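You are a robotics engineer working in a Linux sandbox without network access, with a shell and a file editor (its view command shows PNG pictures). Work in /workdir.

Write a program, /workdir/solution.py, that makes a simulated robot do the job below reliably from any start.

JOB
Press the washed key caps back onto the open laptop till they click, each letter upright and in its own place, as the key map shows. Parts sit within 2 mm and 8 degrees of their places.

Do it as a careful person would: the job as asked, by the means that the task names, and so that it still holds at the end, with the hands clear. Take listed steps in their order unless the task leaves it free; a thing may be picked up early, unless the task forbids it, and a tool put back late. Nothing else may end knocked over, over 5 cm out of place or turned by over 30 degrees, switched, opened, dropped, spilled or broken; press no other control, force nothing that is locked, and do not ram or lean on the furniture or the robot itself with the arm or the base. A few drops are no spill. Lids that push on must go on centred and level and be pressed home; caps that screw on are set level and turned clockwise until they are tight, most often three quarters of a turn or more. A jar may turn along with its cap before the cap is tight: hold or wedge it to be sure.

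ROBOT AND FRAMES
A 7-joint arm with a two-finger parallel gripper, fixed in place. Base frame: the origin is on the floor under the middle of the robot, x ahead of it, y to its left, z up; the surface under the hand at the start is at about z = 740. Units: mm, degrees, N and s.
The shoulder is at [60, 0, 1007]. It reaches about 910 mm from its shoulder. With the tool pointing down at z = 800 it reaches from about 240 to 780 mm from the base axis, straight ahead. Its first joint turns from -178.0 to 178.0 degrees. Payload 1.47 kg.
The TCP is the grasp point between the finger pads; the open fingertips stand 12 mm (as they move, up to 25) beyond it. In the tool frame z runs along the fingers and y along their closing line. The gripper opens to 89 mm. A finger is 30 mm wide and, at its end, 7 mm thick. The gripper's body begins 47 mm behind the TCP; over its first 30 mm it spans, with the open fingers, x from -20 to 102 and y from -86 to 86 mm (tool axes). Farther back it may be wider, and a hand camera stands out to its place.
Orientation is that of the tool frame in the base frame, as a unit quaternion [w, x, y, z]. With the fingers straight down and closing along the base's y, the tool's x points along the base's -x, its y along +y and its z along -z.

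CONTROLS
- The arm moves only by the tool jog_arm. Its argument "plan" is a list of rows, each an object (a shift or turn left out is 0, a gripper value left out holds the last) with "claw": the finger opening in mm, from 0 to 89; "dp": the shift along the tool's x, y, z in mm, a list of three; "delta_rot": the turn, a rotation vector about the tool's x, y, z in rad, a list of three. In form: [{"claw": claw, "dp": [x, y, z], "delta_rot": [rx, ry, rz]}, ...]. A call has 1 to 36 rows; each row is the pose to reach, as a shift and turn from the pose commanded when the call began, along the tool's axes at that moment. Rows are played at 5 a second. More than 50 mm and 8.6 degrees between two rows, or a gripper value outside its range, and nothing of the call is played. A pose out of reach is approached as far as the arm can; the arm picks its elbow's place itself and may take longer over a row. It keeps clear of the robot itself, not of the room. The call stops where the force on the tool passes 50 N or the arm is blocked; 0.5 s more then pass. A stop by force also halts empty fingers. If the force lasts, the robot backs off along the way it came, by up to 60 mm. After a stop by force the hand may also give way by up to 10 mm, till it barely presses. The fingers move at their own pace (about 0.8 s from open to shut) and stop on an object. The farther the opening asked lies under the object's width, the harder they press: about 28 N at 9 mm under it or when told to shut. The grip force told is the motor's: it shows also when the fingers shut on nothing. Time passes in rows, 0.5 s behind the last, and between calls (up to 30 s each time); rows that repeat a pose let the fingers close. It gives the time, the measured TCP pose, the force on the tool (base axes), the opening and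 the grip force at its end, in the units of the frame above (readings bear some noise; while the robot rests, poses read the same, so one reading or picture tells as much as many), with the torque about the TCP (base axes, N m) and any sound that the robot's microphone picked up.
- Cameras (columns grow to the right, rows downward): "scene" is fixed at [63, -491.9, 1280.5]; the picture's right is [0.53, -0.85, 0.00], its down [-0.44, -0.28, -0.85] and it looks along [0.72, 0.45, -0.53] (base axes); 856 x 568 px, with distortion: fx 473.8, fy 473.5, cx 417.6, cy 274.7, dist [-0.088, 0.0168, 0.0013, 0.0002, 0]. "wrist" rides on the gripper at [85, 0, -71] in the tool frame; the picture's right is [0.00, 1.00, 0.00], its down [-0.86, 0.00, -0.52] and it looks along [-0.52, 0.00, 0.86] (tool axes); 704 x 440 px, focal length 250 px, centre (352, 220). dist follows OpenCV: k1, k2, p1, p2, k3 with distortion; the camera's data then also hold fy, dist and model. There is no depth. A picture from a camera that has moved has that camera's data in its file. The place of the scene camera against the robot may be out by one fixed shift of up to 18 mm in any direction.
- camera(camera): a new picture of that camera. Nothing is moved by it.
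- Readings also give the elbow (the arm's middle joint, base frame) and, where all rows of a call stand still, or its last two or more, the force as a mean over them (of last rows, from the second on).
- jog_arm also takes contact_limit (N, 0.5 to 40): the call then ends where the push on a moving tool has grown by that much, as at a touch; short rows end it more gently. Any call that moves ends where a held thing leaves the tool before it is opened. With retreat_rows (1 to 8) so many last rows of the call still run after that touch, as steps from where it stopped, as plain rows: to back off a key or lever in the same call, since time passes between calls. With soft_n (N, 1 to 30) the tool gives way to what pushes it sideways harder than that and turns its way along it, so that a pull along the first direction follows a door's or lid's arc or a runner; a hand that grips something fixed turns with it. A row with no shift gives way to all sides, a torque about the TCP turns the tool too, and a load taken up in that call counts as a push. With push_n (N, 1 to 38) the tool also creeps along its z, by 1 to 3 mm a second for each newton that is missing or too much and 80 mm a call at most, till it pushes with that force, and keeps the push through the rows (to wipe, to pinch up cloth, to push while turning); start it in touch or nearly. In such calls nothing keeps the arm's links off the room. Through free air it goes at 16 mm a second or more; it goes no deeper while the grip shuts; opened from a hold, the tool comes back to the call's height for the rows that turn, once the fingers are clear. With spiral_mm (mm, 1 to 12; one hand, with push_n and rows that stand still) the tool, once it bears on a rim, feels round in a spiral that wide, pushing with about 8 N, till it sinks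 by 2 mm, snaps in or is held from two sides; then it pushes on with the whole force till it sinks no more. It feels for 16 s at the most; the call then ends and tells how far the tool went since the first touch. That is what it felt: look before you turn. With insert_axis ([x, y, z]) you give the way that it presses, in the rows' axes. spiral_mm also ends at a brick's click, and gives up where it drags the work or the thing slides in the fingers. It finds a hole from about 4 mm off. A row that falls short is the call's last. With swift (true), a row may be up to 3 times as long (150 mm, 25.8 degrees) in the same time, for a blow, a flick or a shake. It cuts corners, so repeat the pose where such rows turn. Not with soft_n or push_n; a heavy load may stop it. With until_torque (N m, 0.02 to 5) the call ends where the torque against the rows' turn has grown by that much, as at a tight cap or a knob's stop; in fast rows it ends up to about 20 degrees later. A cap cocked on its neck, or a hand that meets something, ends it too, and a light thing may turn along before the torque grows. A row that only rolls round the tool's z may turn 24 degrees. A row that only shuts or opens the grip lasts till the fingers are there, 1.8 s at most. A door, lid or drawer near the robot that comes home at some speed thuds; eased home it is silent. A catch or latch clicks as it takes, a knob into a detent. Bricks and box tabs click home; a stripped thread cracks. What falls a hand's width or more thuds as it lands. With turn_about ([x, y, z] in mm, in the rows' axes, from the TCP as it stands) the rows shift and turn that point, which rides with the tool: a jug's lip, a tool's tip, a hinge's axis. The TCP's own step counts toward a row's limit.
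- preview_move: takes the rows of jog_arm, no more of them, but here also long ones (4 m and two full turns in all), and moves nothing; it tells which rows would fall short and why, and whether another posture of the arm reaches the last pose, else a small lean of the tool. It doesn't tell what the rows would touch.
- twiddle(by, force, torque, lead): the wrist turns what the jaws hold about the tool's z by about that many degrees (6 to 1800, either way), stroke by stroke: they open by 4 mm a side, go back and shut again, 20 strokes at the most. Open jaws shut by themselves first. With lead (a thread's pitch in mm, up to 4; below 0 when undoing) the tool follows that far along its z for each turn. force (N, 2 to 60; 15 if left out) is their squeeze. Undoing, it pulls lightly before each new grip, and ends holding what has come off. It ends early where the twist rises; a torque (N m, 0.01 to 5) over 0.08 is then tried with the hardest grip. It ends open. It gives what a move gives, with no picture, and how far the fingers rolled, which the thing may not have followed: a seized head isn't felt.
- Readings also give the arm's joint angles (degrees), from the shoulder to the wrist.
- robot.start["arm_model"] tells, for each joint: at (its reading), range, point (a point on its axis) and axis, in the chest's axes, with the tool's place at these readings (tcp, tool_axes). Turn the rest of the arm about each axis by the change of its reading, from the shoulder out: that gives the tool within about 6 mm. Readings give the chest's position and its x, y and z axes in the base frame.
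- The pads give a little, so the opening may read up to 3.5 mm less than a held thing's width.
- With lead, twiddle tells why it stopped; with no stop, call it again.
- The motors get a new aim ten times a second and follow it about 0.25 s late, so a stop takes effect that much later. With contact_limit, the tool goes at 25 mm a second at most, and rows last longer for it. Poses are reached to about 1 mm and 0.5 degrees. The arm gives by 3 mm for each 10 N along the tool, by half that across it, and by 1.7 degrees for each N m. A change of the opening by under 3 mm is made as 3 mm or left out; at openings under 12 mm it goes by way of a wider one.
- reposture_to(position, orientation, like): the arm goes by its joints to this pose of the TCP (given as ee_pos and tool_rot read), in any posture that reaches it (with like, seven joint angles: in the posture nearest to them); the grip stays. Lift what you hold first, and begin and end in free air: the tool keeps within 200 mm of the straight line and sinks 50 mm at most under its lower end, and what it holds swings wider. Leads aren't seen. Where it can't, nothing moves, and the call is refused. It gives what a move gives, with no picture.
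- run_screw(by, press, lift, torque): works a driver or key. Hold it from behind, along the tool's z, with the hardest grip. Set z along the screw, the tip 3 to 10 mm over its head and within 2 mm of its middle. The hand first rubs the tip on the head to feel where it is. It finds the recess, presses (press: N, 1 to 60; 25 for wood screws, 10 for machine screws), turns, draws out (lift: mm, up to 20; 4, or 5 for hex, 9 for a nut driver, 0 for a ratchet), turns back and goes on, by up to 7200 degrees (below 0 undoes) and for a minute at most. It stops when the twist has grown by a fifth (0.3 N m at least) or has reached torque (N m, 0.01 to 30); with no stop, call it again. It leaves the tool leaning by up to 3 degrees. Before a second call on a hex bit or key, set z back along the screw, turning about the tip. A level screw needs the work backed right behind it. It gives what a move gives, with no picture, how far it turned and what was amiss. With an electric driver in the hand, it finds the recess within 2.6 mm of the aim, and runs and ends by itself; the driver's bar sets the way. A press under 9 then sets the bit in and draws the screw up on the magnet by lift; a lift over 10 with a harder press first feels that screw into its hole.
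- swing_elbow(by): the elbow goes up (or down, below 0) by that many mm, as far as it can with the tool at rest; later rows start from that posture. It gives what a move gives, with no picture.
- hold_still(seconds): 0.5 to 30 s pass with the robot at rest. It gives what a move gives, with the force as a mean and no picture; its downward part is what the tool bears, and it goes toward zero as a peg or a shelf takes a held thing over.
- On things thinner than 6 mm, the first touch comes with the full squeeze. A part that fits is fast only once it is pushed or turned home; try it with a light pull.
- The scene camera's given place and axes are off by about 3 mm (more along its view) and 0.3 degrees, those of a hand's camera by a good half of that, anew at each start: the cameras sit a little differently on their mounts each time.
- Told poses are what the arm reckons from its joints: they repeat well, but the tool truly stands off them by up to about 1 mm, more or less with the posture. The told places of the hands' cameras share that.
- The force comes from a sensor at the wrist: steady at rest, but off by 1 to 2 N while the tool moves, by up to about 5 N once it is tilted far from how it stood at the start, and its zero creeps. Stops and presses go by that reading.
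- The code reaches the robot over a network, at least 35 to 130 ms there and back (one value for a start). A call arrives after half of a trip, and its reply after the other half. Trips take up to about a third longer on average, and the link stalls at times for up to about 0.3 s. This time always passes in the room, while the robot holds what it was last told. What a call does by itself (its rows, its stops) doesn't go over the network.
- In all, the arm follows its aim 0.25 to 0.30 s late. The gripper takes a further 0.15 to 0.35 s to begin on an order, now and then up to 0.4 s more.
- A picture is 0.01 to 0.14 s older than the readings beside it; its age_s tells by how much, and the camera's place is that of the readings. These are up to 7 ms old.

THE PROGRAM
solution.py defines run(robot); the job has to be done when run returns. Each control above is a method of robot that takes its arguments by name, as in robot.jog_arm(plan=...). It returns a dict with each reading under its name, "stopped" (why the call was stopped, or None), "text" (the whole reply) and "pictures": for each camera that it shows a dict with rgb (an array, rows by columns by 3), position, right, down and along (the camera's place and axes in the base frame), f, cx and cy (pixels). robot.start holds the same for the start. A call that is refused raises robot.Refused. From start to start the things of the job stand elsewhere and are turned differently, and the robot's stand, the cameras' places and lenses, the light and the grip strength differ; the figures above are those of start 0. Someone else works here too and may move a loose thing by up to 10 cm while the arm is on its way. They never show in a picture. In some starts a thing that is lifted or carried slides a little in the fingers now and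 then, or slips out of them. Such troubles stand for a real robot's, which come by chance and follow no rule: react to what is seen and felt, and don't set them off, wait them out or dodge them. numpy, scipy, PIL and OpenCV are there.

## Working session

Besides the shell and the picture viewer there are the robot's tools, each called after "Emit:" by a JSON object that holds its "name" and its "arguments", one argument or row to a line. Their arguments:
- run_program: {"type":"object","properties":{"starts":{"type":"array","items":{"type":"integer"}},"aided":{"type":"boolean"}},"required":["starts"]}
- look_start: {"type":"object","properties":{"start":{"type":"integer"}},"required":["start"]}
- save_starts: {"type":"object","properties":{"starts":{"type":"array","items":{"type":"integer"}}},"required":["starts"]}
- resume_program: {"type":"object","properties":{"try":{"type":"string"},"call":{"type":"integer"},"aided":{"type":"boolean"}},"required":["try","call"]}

Start 0 reads:
clock: 0.0
ee_pos: [411.0, 213.0, 1034.9]
tool_rot: [0.0, 0.0, 1.0, 0.0]
wrist_force: [0.0, 0.0, 0.0]
moment: [0.0, 0.0, 0.0]
width: 88.8
gripper_force: 0.1
joint angles: [54.7, -14.3, -20.9, 119.6, -5.2, 73.8, -144.1]
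elbow: [61.1, -31.0, 1302.9]
chest position: [0.0, -0.1, 1007.0]
chest axes: [[1.0, -0.0002, 0.0], [0.0002, 1.0, 0.0], [0.0, 0.0, 1.0]]
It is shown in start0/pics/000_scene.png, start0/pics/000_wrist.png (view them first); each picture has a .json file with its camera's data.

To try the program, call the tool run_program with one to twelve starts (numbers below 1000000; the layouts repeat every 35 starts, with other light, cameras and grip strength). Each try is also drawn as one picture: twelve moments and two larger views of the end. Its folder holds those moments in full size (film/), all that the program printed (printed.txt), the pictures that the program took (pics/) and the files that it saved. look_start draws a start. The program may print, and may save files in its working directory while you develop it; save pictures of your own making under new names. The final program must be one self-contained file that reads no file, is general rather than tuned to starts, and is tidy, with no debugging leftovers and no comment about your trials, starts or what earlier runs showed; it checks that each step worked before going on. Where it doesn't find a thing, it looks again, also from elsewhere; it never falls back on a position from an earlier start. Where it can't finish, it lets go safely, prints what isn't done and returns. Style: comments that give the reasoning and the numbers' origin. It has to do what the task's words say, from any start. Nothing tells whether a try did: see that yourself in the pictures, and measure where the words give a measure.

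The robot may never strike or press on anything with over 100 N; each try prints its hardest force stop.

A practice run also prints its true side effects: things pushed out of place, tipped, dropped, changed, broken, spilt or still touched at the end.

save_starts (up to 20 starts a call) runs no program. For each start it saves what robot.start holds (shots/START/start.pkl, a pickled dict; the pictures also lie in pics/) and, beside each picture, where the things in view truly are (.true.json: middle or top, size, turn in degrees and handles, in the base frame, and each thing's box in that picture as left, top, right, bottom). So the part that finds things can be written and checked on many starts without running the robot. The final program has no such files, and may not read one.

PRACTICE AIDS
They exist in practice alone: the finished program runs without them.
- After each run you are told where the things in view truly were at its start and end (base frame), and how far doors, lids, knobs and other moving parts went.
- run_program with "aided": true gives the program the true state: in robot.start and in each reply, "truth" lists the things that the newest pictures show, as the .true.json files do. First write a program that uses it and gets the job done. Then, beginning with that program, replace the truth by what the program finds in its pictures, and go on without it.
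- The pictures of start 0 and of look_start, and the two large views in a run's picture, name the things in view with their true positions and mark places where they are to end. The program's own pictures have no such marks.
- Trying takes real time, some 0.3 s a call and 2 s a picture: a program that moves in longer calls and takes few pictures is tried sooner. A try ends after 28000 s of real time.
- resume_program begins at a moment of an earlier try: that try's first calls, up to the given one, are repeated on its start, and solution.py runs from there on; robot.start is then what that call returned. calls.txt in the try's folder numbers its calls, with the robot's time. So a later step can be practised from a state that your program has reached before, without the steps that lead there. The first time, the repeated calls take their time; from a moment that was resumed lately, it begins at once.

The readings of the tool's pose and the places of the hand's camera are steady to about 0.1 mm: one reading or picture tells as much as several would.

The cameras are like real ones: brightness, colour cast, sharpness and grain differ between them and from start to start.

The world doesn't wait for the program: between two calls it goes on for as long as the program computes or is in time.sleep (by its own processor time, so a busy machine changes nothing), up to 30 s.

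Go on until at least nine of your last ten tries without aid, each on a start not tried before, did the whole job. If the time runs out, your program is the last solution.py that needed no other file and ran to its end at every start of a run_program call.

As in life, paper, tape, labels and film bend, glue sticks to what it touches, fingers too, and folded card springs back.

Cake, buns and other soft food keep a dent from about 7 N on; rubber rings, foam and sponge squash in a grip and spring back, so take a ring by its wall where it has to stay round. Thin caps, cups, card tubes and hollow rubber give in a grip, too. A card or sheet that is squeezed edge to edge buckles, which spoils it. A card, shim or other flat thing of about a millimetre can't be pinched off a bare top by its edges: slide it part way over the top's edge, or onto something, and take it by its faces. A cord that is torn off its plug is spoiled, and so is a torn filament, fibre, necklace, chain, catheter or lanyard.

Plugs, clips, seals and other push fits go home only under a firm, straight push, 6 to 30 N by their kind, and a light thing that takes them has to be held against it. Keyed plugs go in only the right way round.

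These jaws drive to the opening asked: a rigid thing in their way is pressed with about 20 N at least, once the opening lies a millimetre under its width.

```bash
cd /workdir; ls -laR . | head -50; cat start0/pics/*.json; nproc; free -g; python3 -V; pip list 2>/dev/null
```

```text
.:
total 16
drwxr-xr-x  4 agent agent 4096 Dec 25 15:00 .
drwxr-xr-x 22 root  root  4096 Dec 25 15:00 ..
drwxr-xr-x  2 agent agent 4096 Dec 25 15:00 pics
drwxr-xr-x  3 agent agent 4096 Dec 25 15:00 start0

./pics:
total 8
drwxr-xr-x 2 agent agent 4096 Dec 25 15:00 .
drwxr-xr-x 4 agent agent 4096 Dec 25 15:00 ..

./start0:
total 12
drwxr-xr-x 3 agent agent 4096 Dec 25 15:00 .
drwxr-xr-x 4 agent agent 4096 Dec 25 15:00 ..
drwxr-xr-x 2 agent agent 4096 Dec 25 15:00 pics

./start0/pics:
total 996
drwxr-xr-x 2 agent agent   4096 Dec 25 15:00 .
drwxr-xr-x 3 agent agent   4096 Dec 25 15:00 ..
-rw-r--r-- 1 agent agent    272 Jan  1  1970 000_scene.json
-rw-r--r-- 1 agent agent 624312 Jan  1  1970 000_scene.png
-rw-r--r-- 1 agent agent    190 Jan  1  1970 000_wrist.json
-rw-r--r-- 1 agent agent 374470 Jan  1  1970 000_wrist.png
{"position": [63.0, -491.9, 1280.5], "right": [0.5327, -0.8463, 0.0], "down": [-0.4445, -0.2798, -0.851], "along": [0.7202, 0.4533, -0.5252], "f": 473.8, "cx": 417.6, "cy": 274.7, "fy": 473.5, "dist": [-0.088, 0.0168, 0.0013, 0.0002, 0], "model": "radial", "age_s": 0.067}{"position": [326.4, 212.9, 1105.1], "right": [-0.0009, 1.0, 0.001], "down": [0.8566, 0.0002, 0.516], "along": [0.516, 0.0013, -0.8566], "f": 249.7, "cx": 352.0, "cy": 220.0, "age_s": 0.036}2
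               total        used        free      shared  buff/cache   available
Mem:               3           0           3           0           0           3
Swap:              0           0           0
Python 3.13.15
```

View /workdir/start0/pics/000_scene.png

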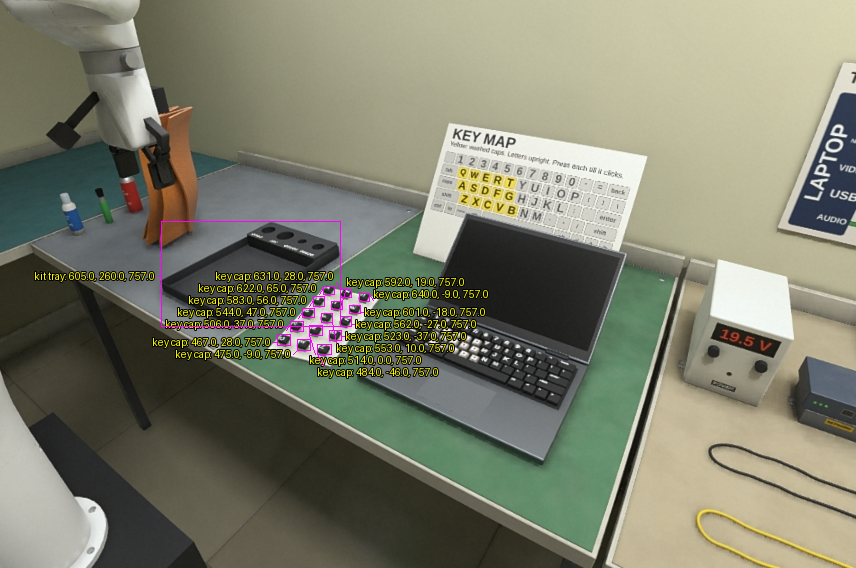

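View /workdir/start0/pics/000_wrist.png

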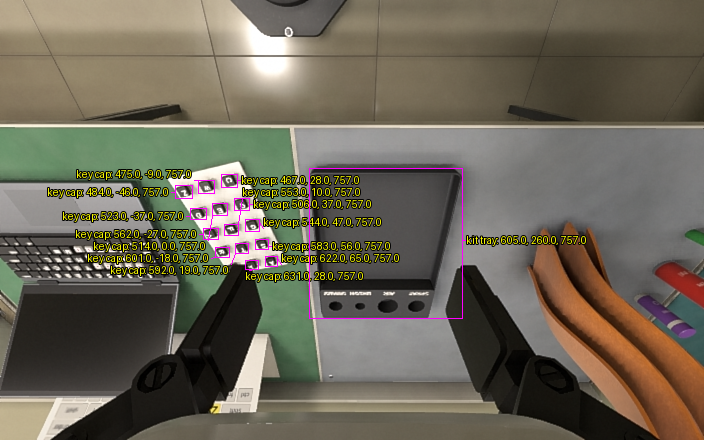

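Emit:
{"name": "save_starts", "arguments": {
  "starts": [0,1,2,3,4,5,6,7,8,9,10,11,12,13,14,15,16,17,18,19]
}}

```text
shots/0: start.pkl, pics/000_scene.true.json, pics/000_wrist.true.json
shots/1: start.pkl, pics/000_scene.true.json, pics/000_wrist.true.json
shots/2: start.pkl, pics/000_scene.true.json, pics/000_wrist.true.json
shots/3: start.pkl, pics/000_scene.true.json, pics/000_wrist.true.json
shots/4: start.pkl, pics/000_scene.true.json, pics/000_wrist.true.json
shots/5: start.pkl, pics/000_scene.true.json, pics/000_wrist.true.json
shots/6: start.pkl, pics/000_scene.true.json, pics/000_wrist.true.json
shots/7: start.pkl, pics/000_scene.true.json, pics/000_wrist.true.json
shots/8: start.pkl, pics/000_scene.true.json, pics/000_wrist.true.json
shots/9: start.pkl, pics/000_scene.true.json, pics/000_wrist.true.json
shots/10: start.pkl, pics/000_scene.true.json, pics/000_wrist.true.json
shots/11: start.pkl, pics/000_scene.true.json, pics/000_wrist.true.json
shots/12: start.pkl, pics/000_scene.true.json, pics/000_wrist.true.json
shots/13: start.pkl, pics/000_scene.true.json, pics/000_wrist.true.json
shots/14: start.pkl, pics/000_scene.true.json, pics/000_wrist.true.json
shots/15: start.pkl, pics/000_scene.true.json, pics/000_wrist.true.json
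shots/16: start.pkl, pics/000_scene.true.json, pics/000_wrist.true.json
shots/17: start.pkl, pics/000_scene.true.json, pics/000_wrist.true.json
shots/18: start.pkl, pics/000_scene.true.json, pics/000_wrist.true.json
shots/19: start.pkl, pics/000_scene.true.json, pics/000_wrist.true.json
```

Emit:
{"name": "look_start", "arguments": {
  "start": 1
}}

```text
clock: 0.0
ee_pos: [460.3, -43.6, 1087.1]
tool_rot: [0.0, 0.001, 1.0, 0.0]
wrist_force: [0.0, 0.0, 0.0]
moment: [0.0, 0.0, 0.0]
width: 88.8
gripper_force: 0.1
joint angles: [78.1, -41.6, -58.0, 110.0, -34.4, 94.3, -154.8]
elbow: [67.9, -179.1, 1245.1]
chest position: [-0.0, 0.2, 1007.0]
chest axes: [[1.0, -0.0002, 0.0], [0.0002, 1.0, 0.0], [0.0, 0.0, 1.0]]
pictures: runs/002_start1/pics/000_scene.png, runs/002_start1/pics/000_wrist.png
```

Emit:
{"name": "save_starts", "arguments": {
  "starts": [20,21,22,23,24,25,26,27,28,29,30,31,32,33,34]
}}

```text
shots/20: start.pkl, pics/000_scene.true.json, pics/000_wrist.true.json
shots/21: start.pkl, pics/000_scene.true.json, pics/000_wrist.true.json
shots/22: start.pkl, pics/000_scene.true.json, pics/000_wrist.true.json
shots/23: start.pkl, pics/000_scene.true.json, pics/000_wrist.true.json
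shots/24: start.pkl, pics/000_scene.true.json, pics/000_wrist.true.json
shots/25: start.pkl, pics/000_scene.true.json, pics/000_wrist.true.json
shots/26: start.pkl, pics/000_scene.true.json, pics/000_wrist.true.json
shots/27: start.pkl, pics/000_scene.true.json, pics/000_wrist.true.json
shots/28: start.pkl, pics/000_scene.true.json, pics/000_wrist.true.json
shots/29: start.pkl, pics/000_scene.true.json, pics/000_wrist.true.json
shots/30: start.pkl, pics/000_scene.true.json, pics/000_wrist.true.json
shots/31: start.pkl, pics/000_scene.true.json, pics/000_wrist.true.json
shots/32: start.pkl, pics/000_scene.true.json, pics/000_wrist.true.json
shots/33: start.pkl, pics/000_scene.true.json, pics/000_wrist.true.json
shots/34: start.pkl, pics/000_scene.true.json, pics/000_wrist.true.json
```

```bash
cd /workdir; ls -R shots/0 runs; cat shots/0/pics/000_scene.true.json; echo; python3 -c "
import pickle
d=pickle.load(open('shots/0/start.pkl','rb'))
for k,v in d.items():
    if k=='pictures':
        for c,p in v.items(): print(c,{a:(b if a!='rgb' else b.shape) for a,b in p.items()})
    else: print(k,repr(v))
import cv2,scipy,numpy,PIL; print(cv2.__version__,scipy.__version__,numpy.__version__,PIL.__version__)
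"; fc-list | head -30; find / -name "*.ttf" 2>/dev/null | head -30
```

```text
runs:
002_start1

runs/002_start1:
pics

runs/002_start1/pics:
000_scene.json
000_scene.png
000_wrist.json
000_wrist.png

shots/0:
pics
start.pkl

shots/0/pics:
000_scene.json
000_scene.png
000_scene.true.json
000_wrist.json
000_wrist.png
000_wrist.true.json
{"time_s": 0.0, "things": [{"name": "key cap", "centre": [506.0, 37.0, 757.0], "size": [16.0, 16.0, 6.0], "yaw": -77.0, "tilt": 0, "foot_top_z": [754.0, 760.0], "box": [290, 321, 303, 331]}, {"name": "key cap", "centre": [475.0, -9.0, 757.0], "size": [16.0, 16.0, 6.0], "yaw": -77.0, "tilt": 0, "foot_top_z": [754.0, 760.0], "box": [297, 339, 310, 350]}, {"name": "key cap", "centre": [514.0, 0.0, 757.0], "size": [16.0, 16.0, 6.0], "yaw": -77.0, "tilt": 0, "foot_top_z": [754.0, 760.0], "box": [309, 325, 322, 335]}, {"name": "key cap", "centre": [601.0, -18.0, 757.0], "size": [16.0, 16.0, 6.0], "yaw": 13.0, "tilt": 0, "foot_top_z": [754.0, 760.0], "box": [349, 305, 360, 313]}, {"name": "key cap", "centre": [592.0, 19.0, 757.0], "size": [16.0, 16.0, 6.0], "yaw": -77.0, "tilt": 0, "foot_top_z": [754.0, 760.0], "box": [331, 301, 342, 309]}, {"name": "key cap", "centre": [622.0, 65.0, 757.0], "size": [16.0, 16.0, 6.0], "yaw": -77.0, "tilt": 0, "foot_top_z": [754.0, 760.0], "box": [323, 286, 334, 294]}, {"name": "key cap", "centre": [583.0, 56.0, 757.0], "size": [16.0, 16.0, 6.0], "yaw": -77.0, "tilt": 0, "foot_top_z": [754.0, 760.0], "box": [313, 296, 324, 306]}, {"name": "key cap", "centre": [523.0, -37.0, 757.0], "size": [16.0, 16.0, 6.0], "yaw": -77.0, "tilt": 0, "foot_top_z": [754.0, 760.0], "box": [329, 330, 341, 340]}, {"name": "key cap", "centre": [553.0, 10.0, 757.0], "size": [16.0, 16.0, 6.0], "yaw": 13.0, "tilt": 0, "foot_top_z": [754.0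, 760.0], "box": [321, 313, 332, 322]}, {"name": "key cap", "centre": [544.0, 47.0, 757.0], "size": [16.0, 16.0, 6.0], "yaw": -77.0, "tilt": 0, "foot_top_z": [754.0, 760.0], "box": [302, 308, 314, 317]}, {"name": "key cap", "centre": [484.0, -46.0, 757.0], "size": [16.0, 16.0, 6.0], "yaw": -77.0, "tilt": 0, "foot_top_z": [754.0, 760.0], "box": [317, 344, 331, 354]}, {"name": "key cap", "centre": [631.0, 28.0, 757.0], "size": [16.0, 16.0, 6.0], "yaw": -167.0, "tilt": 0, "foot_top_z": [754.0, 760.0], "box": [340, 289, 351, 297]}, {"name": "key cap", "centre": [467.0, 28.0, 757.0], "size": [16.0, 16.0, 6.0], "yaw": 13.0, "tilt": 0, "foot_top_z": [754.0, 760.0], "box": [277, 334, 290, 345]}, {"name": "key cap", "centre": [562.0, -27.0, 757.0], "size": [16.0, 16.0, 6.0], "yaw": -167.0, "tilt": 0, "foot_top_z": [754.0, 760.0], "box": [340, 316, 351, 326]}, {"name": "key cap", "centre": [640.0, -9.0, 757.0], "size": [16.0, 16.0, 6.0], "yaw": -77.0, "tilt": 0, "foot_top_z": [754.0, 760.0], "box": [359, 293, 369, 301]}, {"name": "kit tray", "centre": [605.0, 260.0, 757.0], "size": [222.0, 310.0, 34.0], "yaw": -90.0, "tilt": 0, "foot_top_z": [740.0, 774.0], "box": [161, 221, 340, 326]}]}
stopped None
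text 'clock: 0.0\nee_pos: [411.0, 213.0, 1034.9]\ntool_rot: [0.0, 0.0, 1.0, 0.0]\nwrist_force: [0.0, 0.0, 0.0]\nmoment: [0.0, 0.0, 0.0]\nwidth: 88.8\ngripper_force: 0.1\njoint angles: [54.7, -14.3, -20.9, 119.6, -5.2, 73.8, -144.1]\nelbow: [61.1, -31.0, 1302.9]\nchest position: [0.0, -0.1, 1007.0]\nchest axes: [[1.0, -0.0002, 0.0], [0.0002, 1.0, 0.0], [0.0, 0.0, 1.0]]'
clock 0.0
ee_pos [411.0, 213.0, 1034.9]
tool_rot [0.0, 0.0, 1.0, 0.0]
wrist_force [0.0, 0.0, 0.0]
moment [0.0, 0.0, 0.0]
width 88.8
gripper_force 0.1
joint angles [54.7, -14.3, -20.9, 119.6, -5.2, 73.8, -144.1]
elbow [61.1, -31.0, 1302.9]
chest position [0.0, -0.1, 1007.0]
chest axes [[1.0, -0.0002, 0.0], [0.0002, 1.0, 0.0], [0.0, 0.0, 1.0]]
scene {'position': array([  63. , -491.9, 1280.5]), 'right': array([ 0.5327, -0.8463,  0.    ]), 'down': array([-0.4445, -0.2798, -0.851 ]), 'along': array([ 0.7202,  0.4533, -0.5252]), 'f': 473.8, 'cx': 417.6, 'cy': 274.7, 'fy': 473.5, 'dist': array([-0.088 ,  0.0168,  0.0013,  0.0002,  0.    ]), 'model': 'radial', 'age_s': 0.067, 'rgb': (568, 856, 3)}
wrist {'position': array([ 326.4,  212.9, 1105.1]), 'right': array([-9.e-04,  1.e+00,  1.e-03]), 'down': array([8.566e-01, 2.000e-04, 5.160e-01]), 'along': array([ 0.516 ,  0.0013, -0.8566]), 'f': 249.7, 'cx': 352.0, 'cy': 220.0, 'age_s': 0.036, 'rgb': (440, 704, 3)}
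arm_model {'at': [54.67, -14.26, -20.89, 119.62, -5.24, 73.78, -144.14], 'range': [[-175.0, 175.0], [-116.0, 118.0], [-175.0, 175.0], [-3.0, 181.0], [-175.0, 175.0], [-95.0, 178.0], [-175.0, 175.0]], 'point': [[60.0, 0.0, 0.0], [60.0, 0.0, 0.0], [18.3, -58.9, 284.0], [61.0, -30.9, 296.1], [349.3, 168.5, 274.6], [349.3, 168.5, 274.6], [410.9, 213.0, 177.6]], 'axis': [[0.0, 0.0, 1.0], [-0.8158, 0.5783, 0.0], [-0.1424, -0.2009, 0.9692], [-0.5623, 0.8223, 0.0878], [0.7785, 0.5622, -0.279], [-0.5854, 0.8108, 0.0001], [0.0002, 0.0003, -1.0]], 'slides': [False, False, False, False, False, False, False], 'tcp': [411.0, 213.1, 27.8], 'tool_axes': [[-1.0, 0.0005, -0.0002], [0.0005, 1.0, 0.0003], [0.0002, 0.0003, -1.0]]}
4.12.0 1.16.1 2.3.5 12.3.0
```

View /workdir/runs/002_start1/pics/000_scene.png

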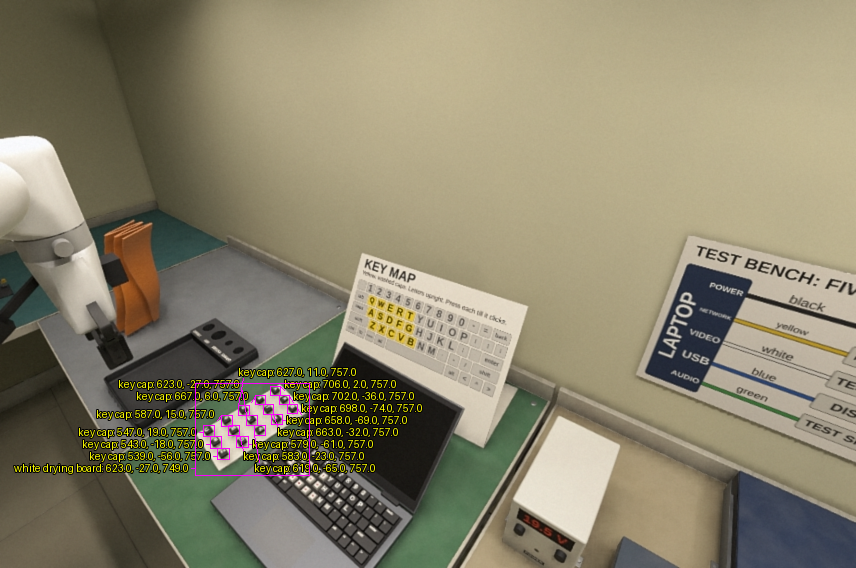

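View /workdir/runs/002_start1/pics/000_wrist.png

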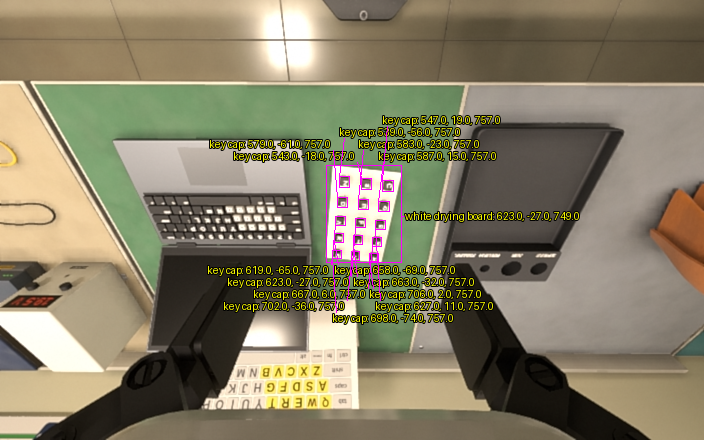

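```bash
cd /workdir; mkdir -p dev out; cat > dev/mont.py <<'E'
import pickle,json,cv2,numpy as np
ims=[];ws=[]
for s in range(35):
    d=pickle.load(open(f'shots/{s}/start.pkl','rb'))
    a=cv2.resize(d['pictures']['scene']['rgb'],(428,284),interpolation=cv2.INTER_AREA).copy()
    cv2.putText(a,str(s),(5,25),0,0.8,(255,0,0),2); ims.append(a)
    a=cv2.resize(d['pictures']['wrist']['rgb'],(422,264),interpolation=cv2.INTER_AREA).copy()
    cv2.putText(a,str(s),(5,25),0,0.8,(255,0,0),2); ws.append(a)
    T={}
    for c in('scene','wrist'):
        for t in json.load(open(f'shots/{s}/pics/000_{c}.true.json'))['things']:
            T[(t['name'],tuple(t['centre']))]=t
    caps=[t for t in T.values() if t['name']=='key cap']
    print(s,d['ee_pos'],d['pictures']['wrist']['f'],d['pictures']['wrist']['rgb'].shape,len(caps),np.mean([c['centre'] for c in caps],0).round(),sorted(set(c['yaw']%90 for c in caps)),[(t['name'],t['centre'],t['size'],t['yaw']) for t in T.values() if t['name']!='key cap'])
for n,L in(('s',ims),('w',ws)):
    L=L+[L[0]*0]
    for k in range(2):
        M=np.vstack([np.hstack(L[k*18+i*3:k*18+i*3+3]) for i in range(6)])
        cv2.imwrite(f'out/m{n}{k}.jpg',M[...,::-1])
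E
python3 dev/mont.py
```

```text
0 [411.0, 213.0, 1034.9] 249.7 (440, 704, 3) 15 [553.  10. 757.] [13.0] [('kit tray', [605.0, 260.0, 757.0], [222.0, 310.0, 34.0], -90.0)]
1 [460.3, -43.6, 1087.1] 249.7 (440, 704, 3) 15 [623. -27. 757.] [84.0] [('white drying board', [623.0, -27.0, 749.0], [120.0, 204.0, 18.0], -96.0)]
2 [413.2, 167.1, 1063.5] 249.7 (440, 704, 3) 15 [562.  53. 757.] [14.0] [('white drying board', [562.0, 53.0, 749.0], [120.0, 204.0, 18.0], -76.0)]
3 [434.7, -161.2, 1088.3] 249.7 (440, 704, 3) 15 [521.  -8. 757.] [88.0] [('white drying board', [521.0, -8.0, 749.0], [120.0, 204.0, 18.0], -92.0)]
4 [340.1, 273.5, 1009.9] 249.7 (440, 704, 3) 15 [585.  77. 757.] [80.0] [('kit tray', [555.0, 310.0, 757.0], [222.0, 310.0, 34.0], -90.0)]
5 [389.5, 266.8, 1056.8] 249.7 (440, 704, 3) 15 [524.  65. 757.] [8.0] [('white drying board', [524.0, 65.0, 749.0], [120.0, 204.0, 18.0], -82.0)]
6 [422.9, -82.6, 1028.2] 249.7 (440, 704, 3) 15 [681.  31. 757.] [82.0] [('white drying board', [681.0, 31.0, 749.0], [120.0, 204.0, 18.0], -98.0)]
7 [387.6, 55.0, 1096.2] 249.7 (440, 704, 3) 15 [718.  -5. 757.] [88.0] []
8 [426.6, -283.8, 1091.6] 249.7 (440, 704, 3) 15 [727.   8. 757.] [66.0] [('open laptop', [701.0, -275.0, 814.0], [304.0, 360.0, 149.0], -90.0)]
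9 [284.3, 299.9, 1047.9] 249.7 (440, 704, 3) 15 [614. 107. 757.] [84.0] [('kit tray', [555.0, 360.0, 757.0], [222.0, 310.0, 34.0], -90.0)]
10 [471.6, 18.0, 1013.9] 249.7 (440, 704, 3) 15 [698.  75. 757.] [87.0] [('white drying board', [698.0, 75.0, 749.0], [120.0, 204.0, 18.0], -93.0)]
11 [441.5, -138.7, 1029.4] 249.7 (440, 704, 3) 15 [675.  49. 757.] [70.0] [('open laptop', [651.0, -225.0, 814.0], [304.0, 360.0, 149.0], -90.0)]
12 [414.0, -274.7, 1091.3] 249.7 (440, 704, 3) 15 [685. -21. 757.] [78.0] [('open laptop', [751.0, -275.0, 814.0], [304.0, 360.0, 149.0], -90.0)]
13 [372.4, 163.3, 1028.0] 249.7 (440, 704, 3) 15 [507. -63. 757.] [9.0] [('kit tray', [555.0, 210.0, 757.0], [222.0, 310.0, 34.0], -90.0)]
14 [464.6, 60.0, 997.4] 249.7 (440, 704, 3) 15 [652.  -7. 757.] [75.0] [('white drying board', [652.0, -7.0, 749.0], [120.0, 204.0, 18.0], -105.0)]
15 [325.9, 400.5, 1089.7] 249.7 (440, 704, 3) 15 [546.  94. 757.] [73.0] []
16 [409.3, 342.8, 1024.7] 249.7 (440, 704, 3) 15 [686. 102. 757.] [8.0] [('kit tray', [705.0, 360.0, 757.0], [222.0, 310.0, 34.0], -90.0)]
17 [466.5, -36.4, 1038.5] 249.7 (440, 704, 3) 15 [677.  14. 757.] [4.0] [('white drying board', [677.0, 14.0, 749.0], [120.0, 204.0, 18.0], -86.0)]
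18 [294.0, -243.9, 1081.8] 249.7 (440, 704, 3) 15 [662.  -1. 757.] [7.0] []
19 [446.0, -123.7, 1090.7] 249.7 (440, 704, 3) 15 [657.  69. 757.] [4.0] [('open laptop', [651.0, -175.0, 814.0], [304.0, 360.0, 149.0], -90.0)]
20 [385.1, 71.2, 1074.1] 249.7 (440, 704, 3) 15 [609.  15. 757.] [7.0] [('white drying board', [609.0, 15.0, 749.0], [120.0, 204.0, 18.0], -83.0)]
21 [381.8, 342.4, 1086.1] 249.7 (440, 704, 3) 15 [485. 445. 757.] [35.0] [('white drying board', [485.0, 445.0, 749.0], [120.0, 204.0, 18.0], -55.0)]
22 [401.3, -123.6, 1050.3] 249.7 (440, 704, 3) 15 [636.  33. 757.] [76.0] [('white drying board', [636.0, 33.0, 749.0], [120.0, 204.0, 18.0], -104.0)]
23 [395.5, -101.7, 1054.0] 249.7 (440, 704, 3) 15 [694. -10. 757.] [19.0] [('white drying board', [694.0, -10.0, 749.0], [120.0, 204.0, 18.0], -71.0)]
24 [459.2, 57.2, 1040.4] 249.7 (440, 704, 3) 15 [736. -57. 757.] [76.0] [('kit tray', [655.0, 210.0, 757.0], [222.0, 310.0, 34.0], -90.0)]
25 [453.1, 282.7, 1016.0] 249.7 (440, 704, 3) 15 [595. 127. 757.] [89.0] [('white drying board', [595.0, 127.0, 749.0], [120.0, 204.0, 18.0], -91.0)]
26 [353.4, 393.6, 1058.7] 249.7 (440, 704, 3) 15 [634. 147. 757.] [12.0] []
27 [401.8, 199.8, 1057.6] 249.7 (440, 704, 3) 15 [550. 146. 757.] [1.0] [('white drying board', [550.0, 146.0, 749.0], [120.0, 204.0, 18.0], -89.0)]
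28 [397.2, -153.6, 1093.0] 249.7 (440, 704, 3) 15 [604.  54. 757.] [63.0] [('open laptop', [701.0, -225.0, 814.0], [304.0, 360.0, 149.0], -90.0)]
29 [456.1, -278.3, 1014.1] 249.7 (440, 704, 3) 15 [572.  19. 757.] [13.0] [('open laptop', [601.0, -275.0, 814.0], [304.0, 360.0, 149.0], -90.0)]
30 [433.7, 311.8, 1006.2] 249.7 (440, 704, 3) 15 [708. 128. 757.] [7.0] [('kit tray', [705.0, 360.0, 757.0], [222.0, 310.0, 34.0], -90.0)]
31 [417.1, 182.7, 1034.0] 249.7 (440, 704, 3) 15 [653. 164. 757.] [2.0] [('white drying board', [653.0, 164.0, 749.0], [120.0, 204.0, 18.0], -88.0)]
32 [252.6, 345.2, 998.0] 249.7 (440, 704, 3) 15 [560. 128. 757.] [2.0] [('kit tray', [555.0, 360.0, 757.0], [222.0, 310.0, 34.0], -90.0)]
33 [416.5, 201.9, 1059.5] 249.7 (440, 704, 3) 15 [627.  73. 757.] [77.0] [('white drying board', [627.0, 73.0, 749.0], [120.0, 204.0, 18.0], -103.0)]
34 [394.1, 218.5, 1088.0] 249.7 (440, 704, 3) 15 [673.  93. 757.] [84.0] []
```

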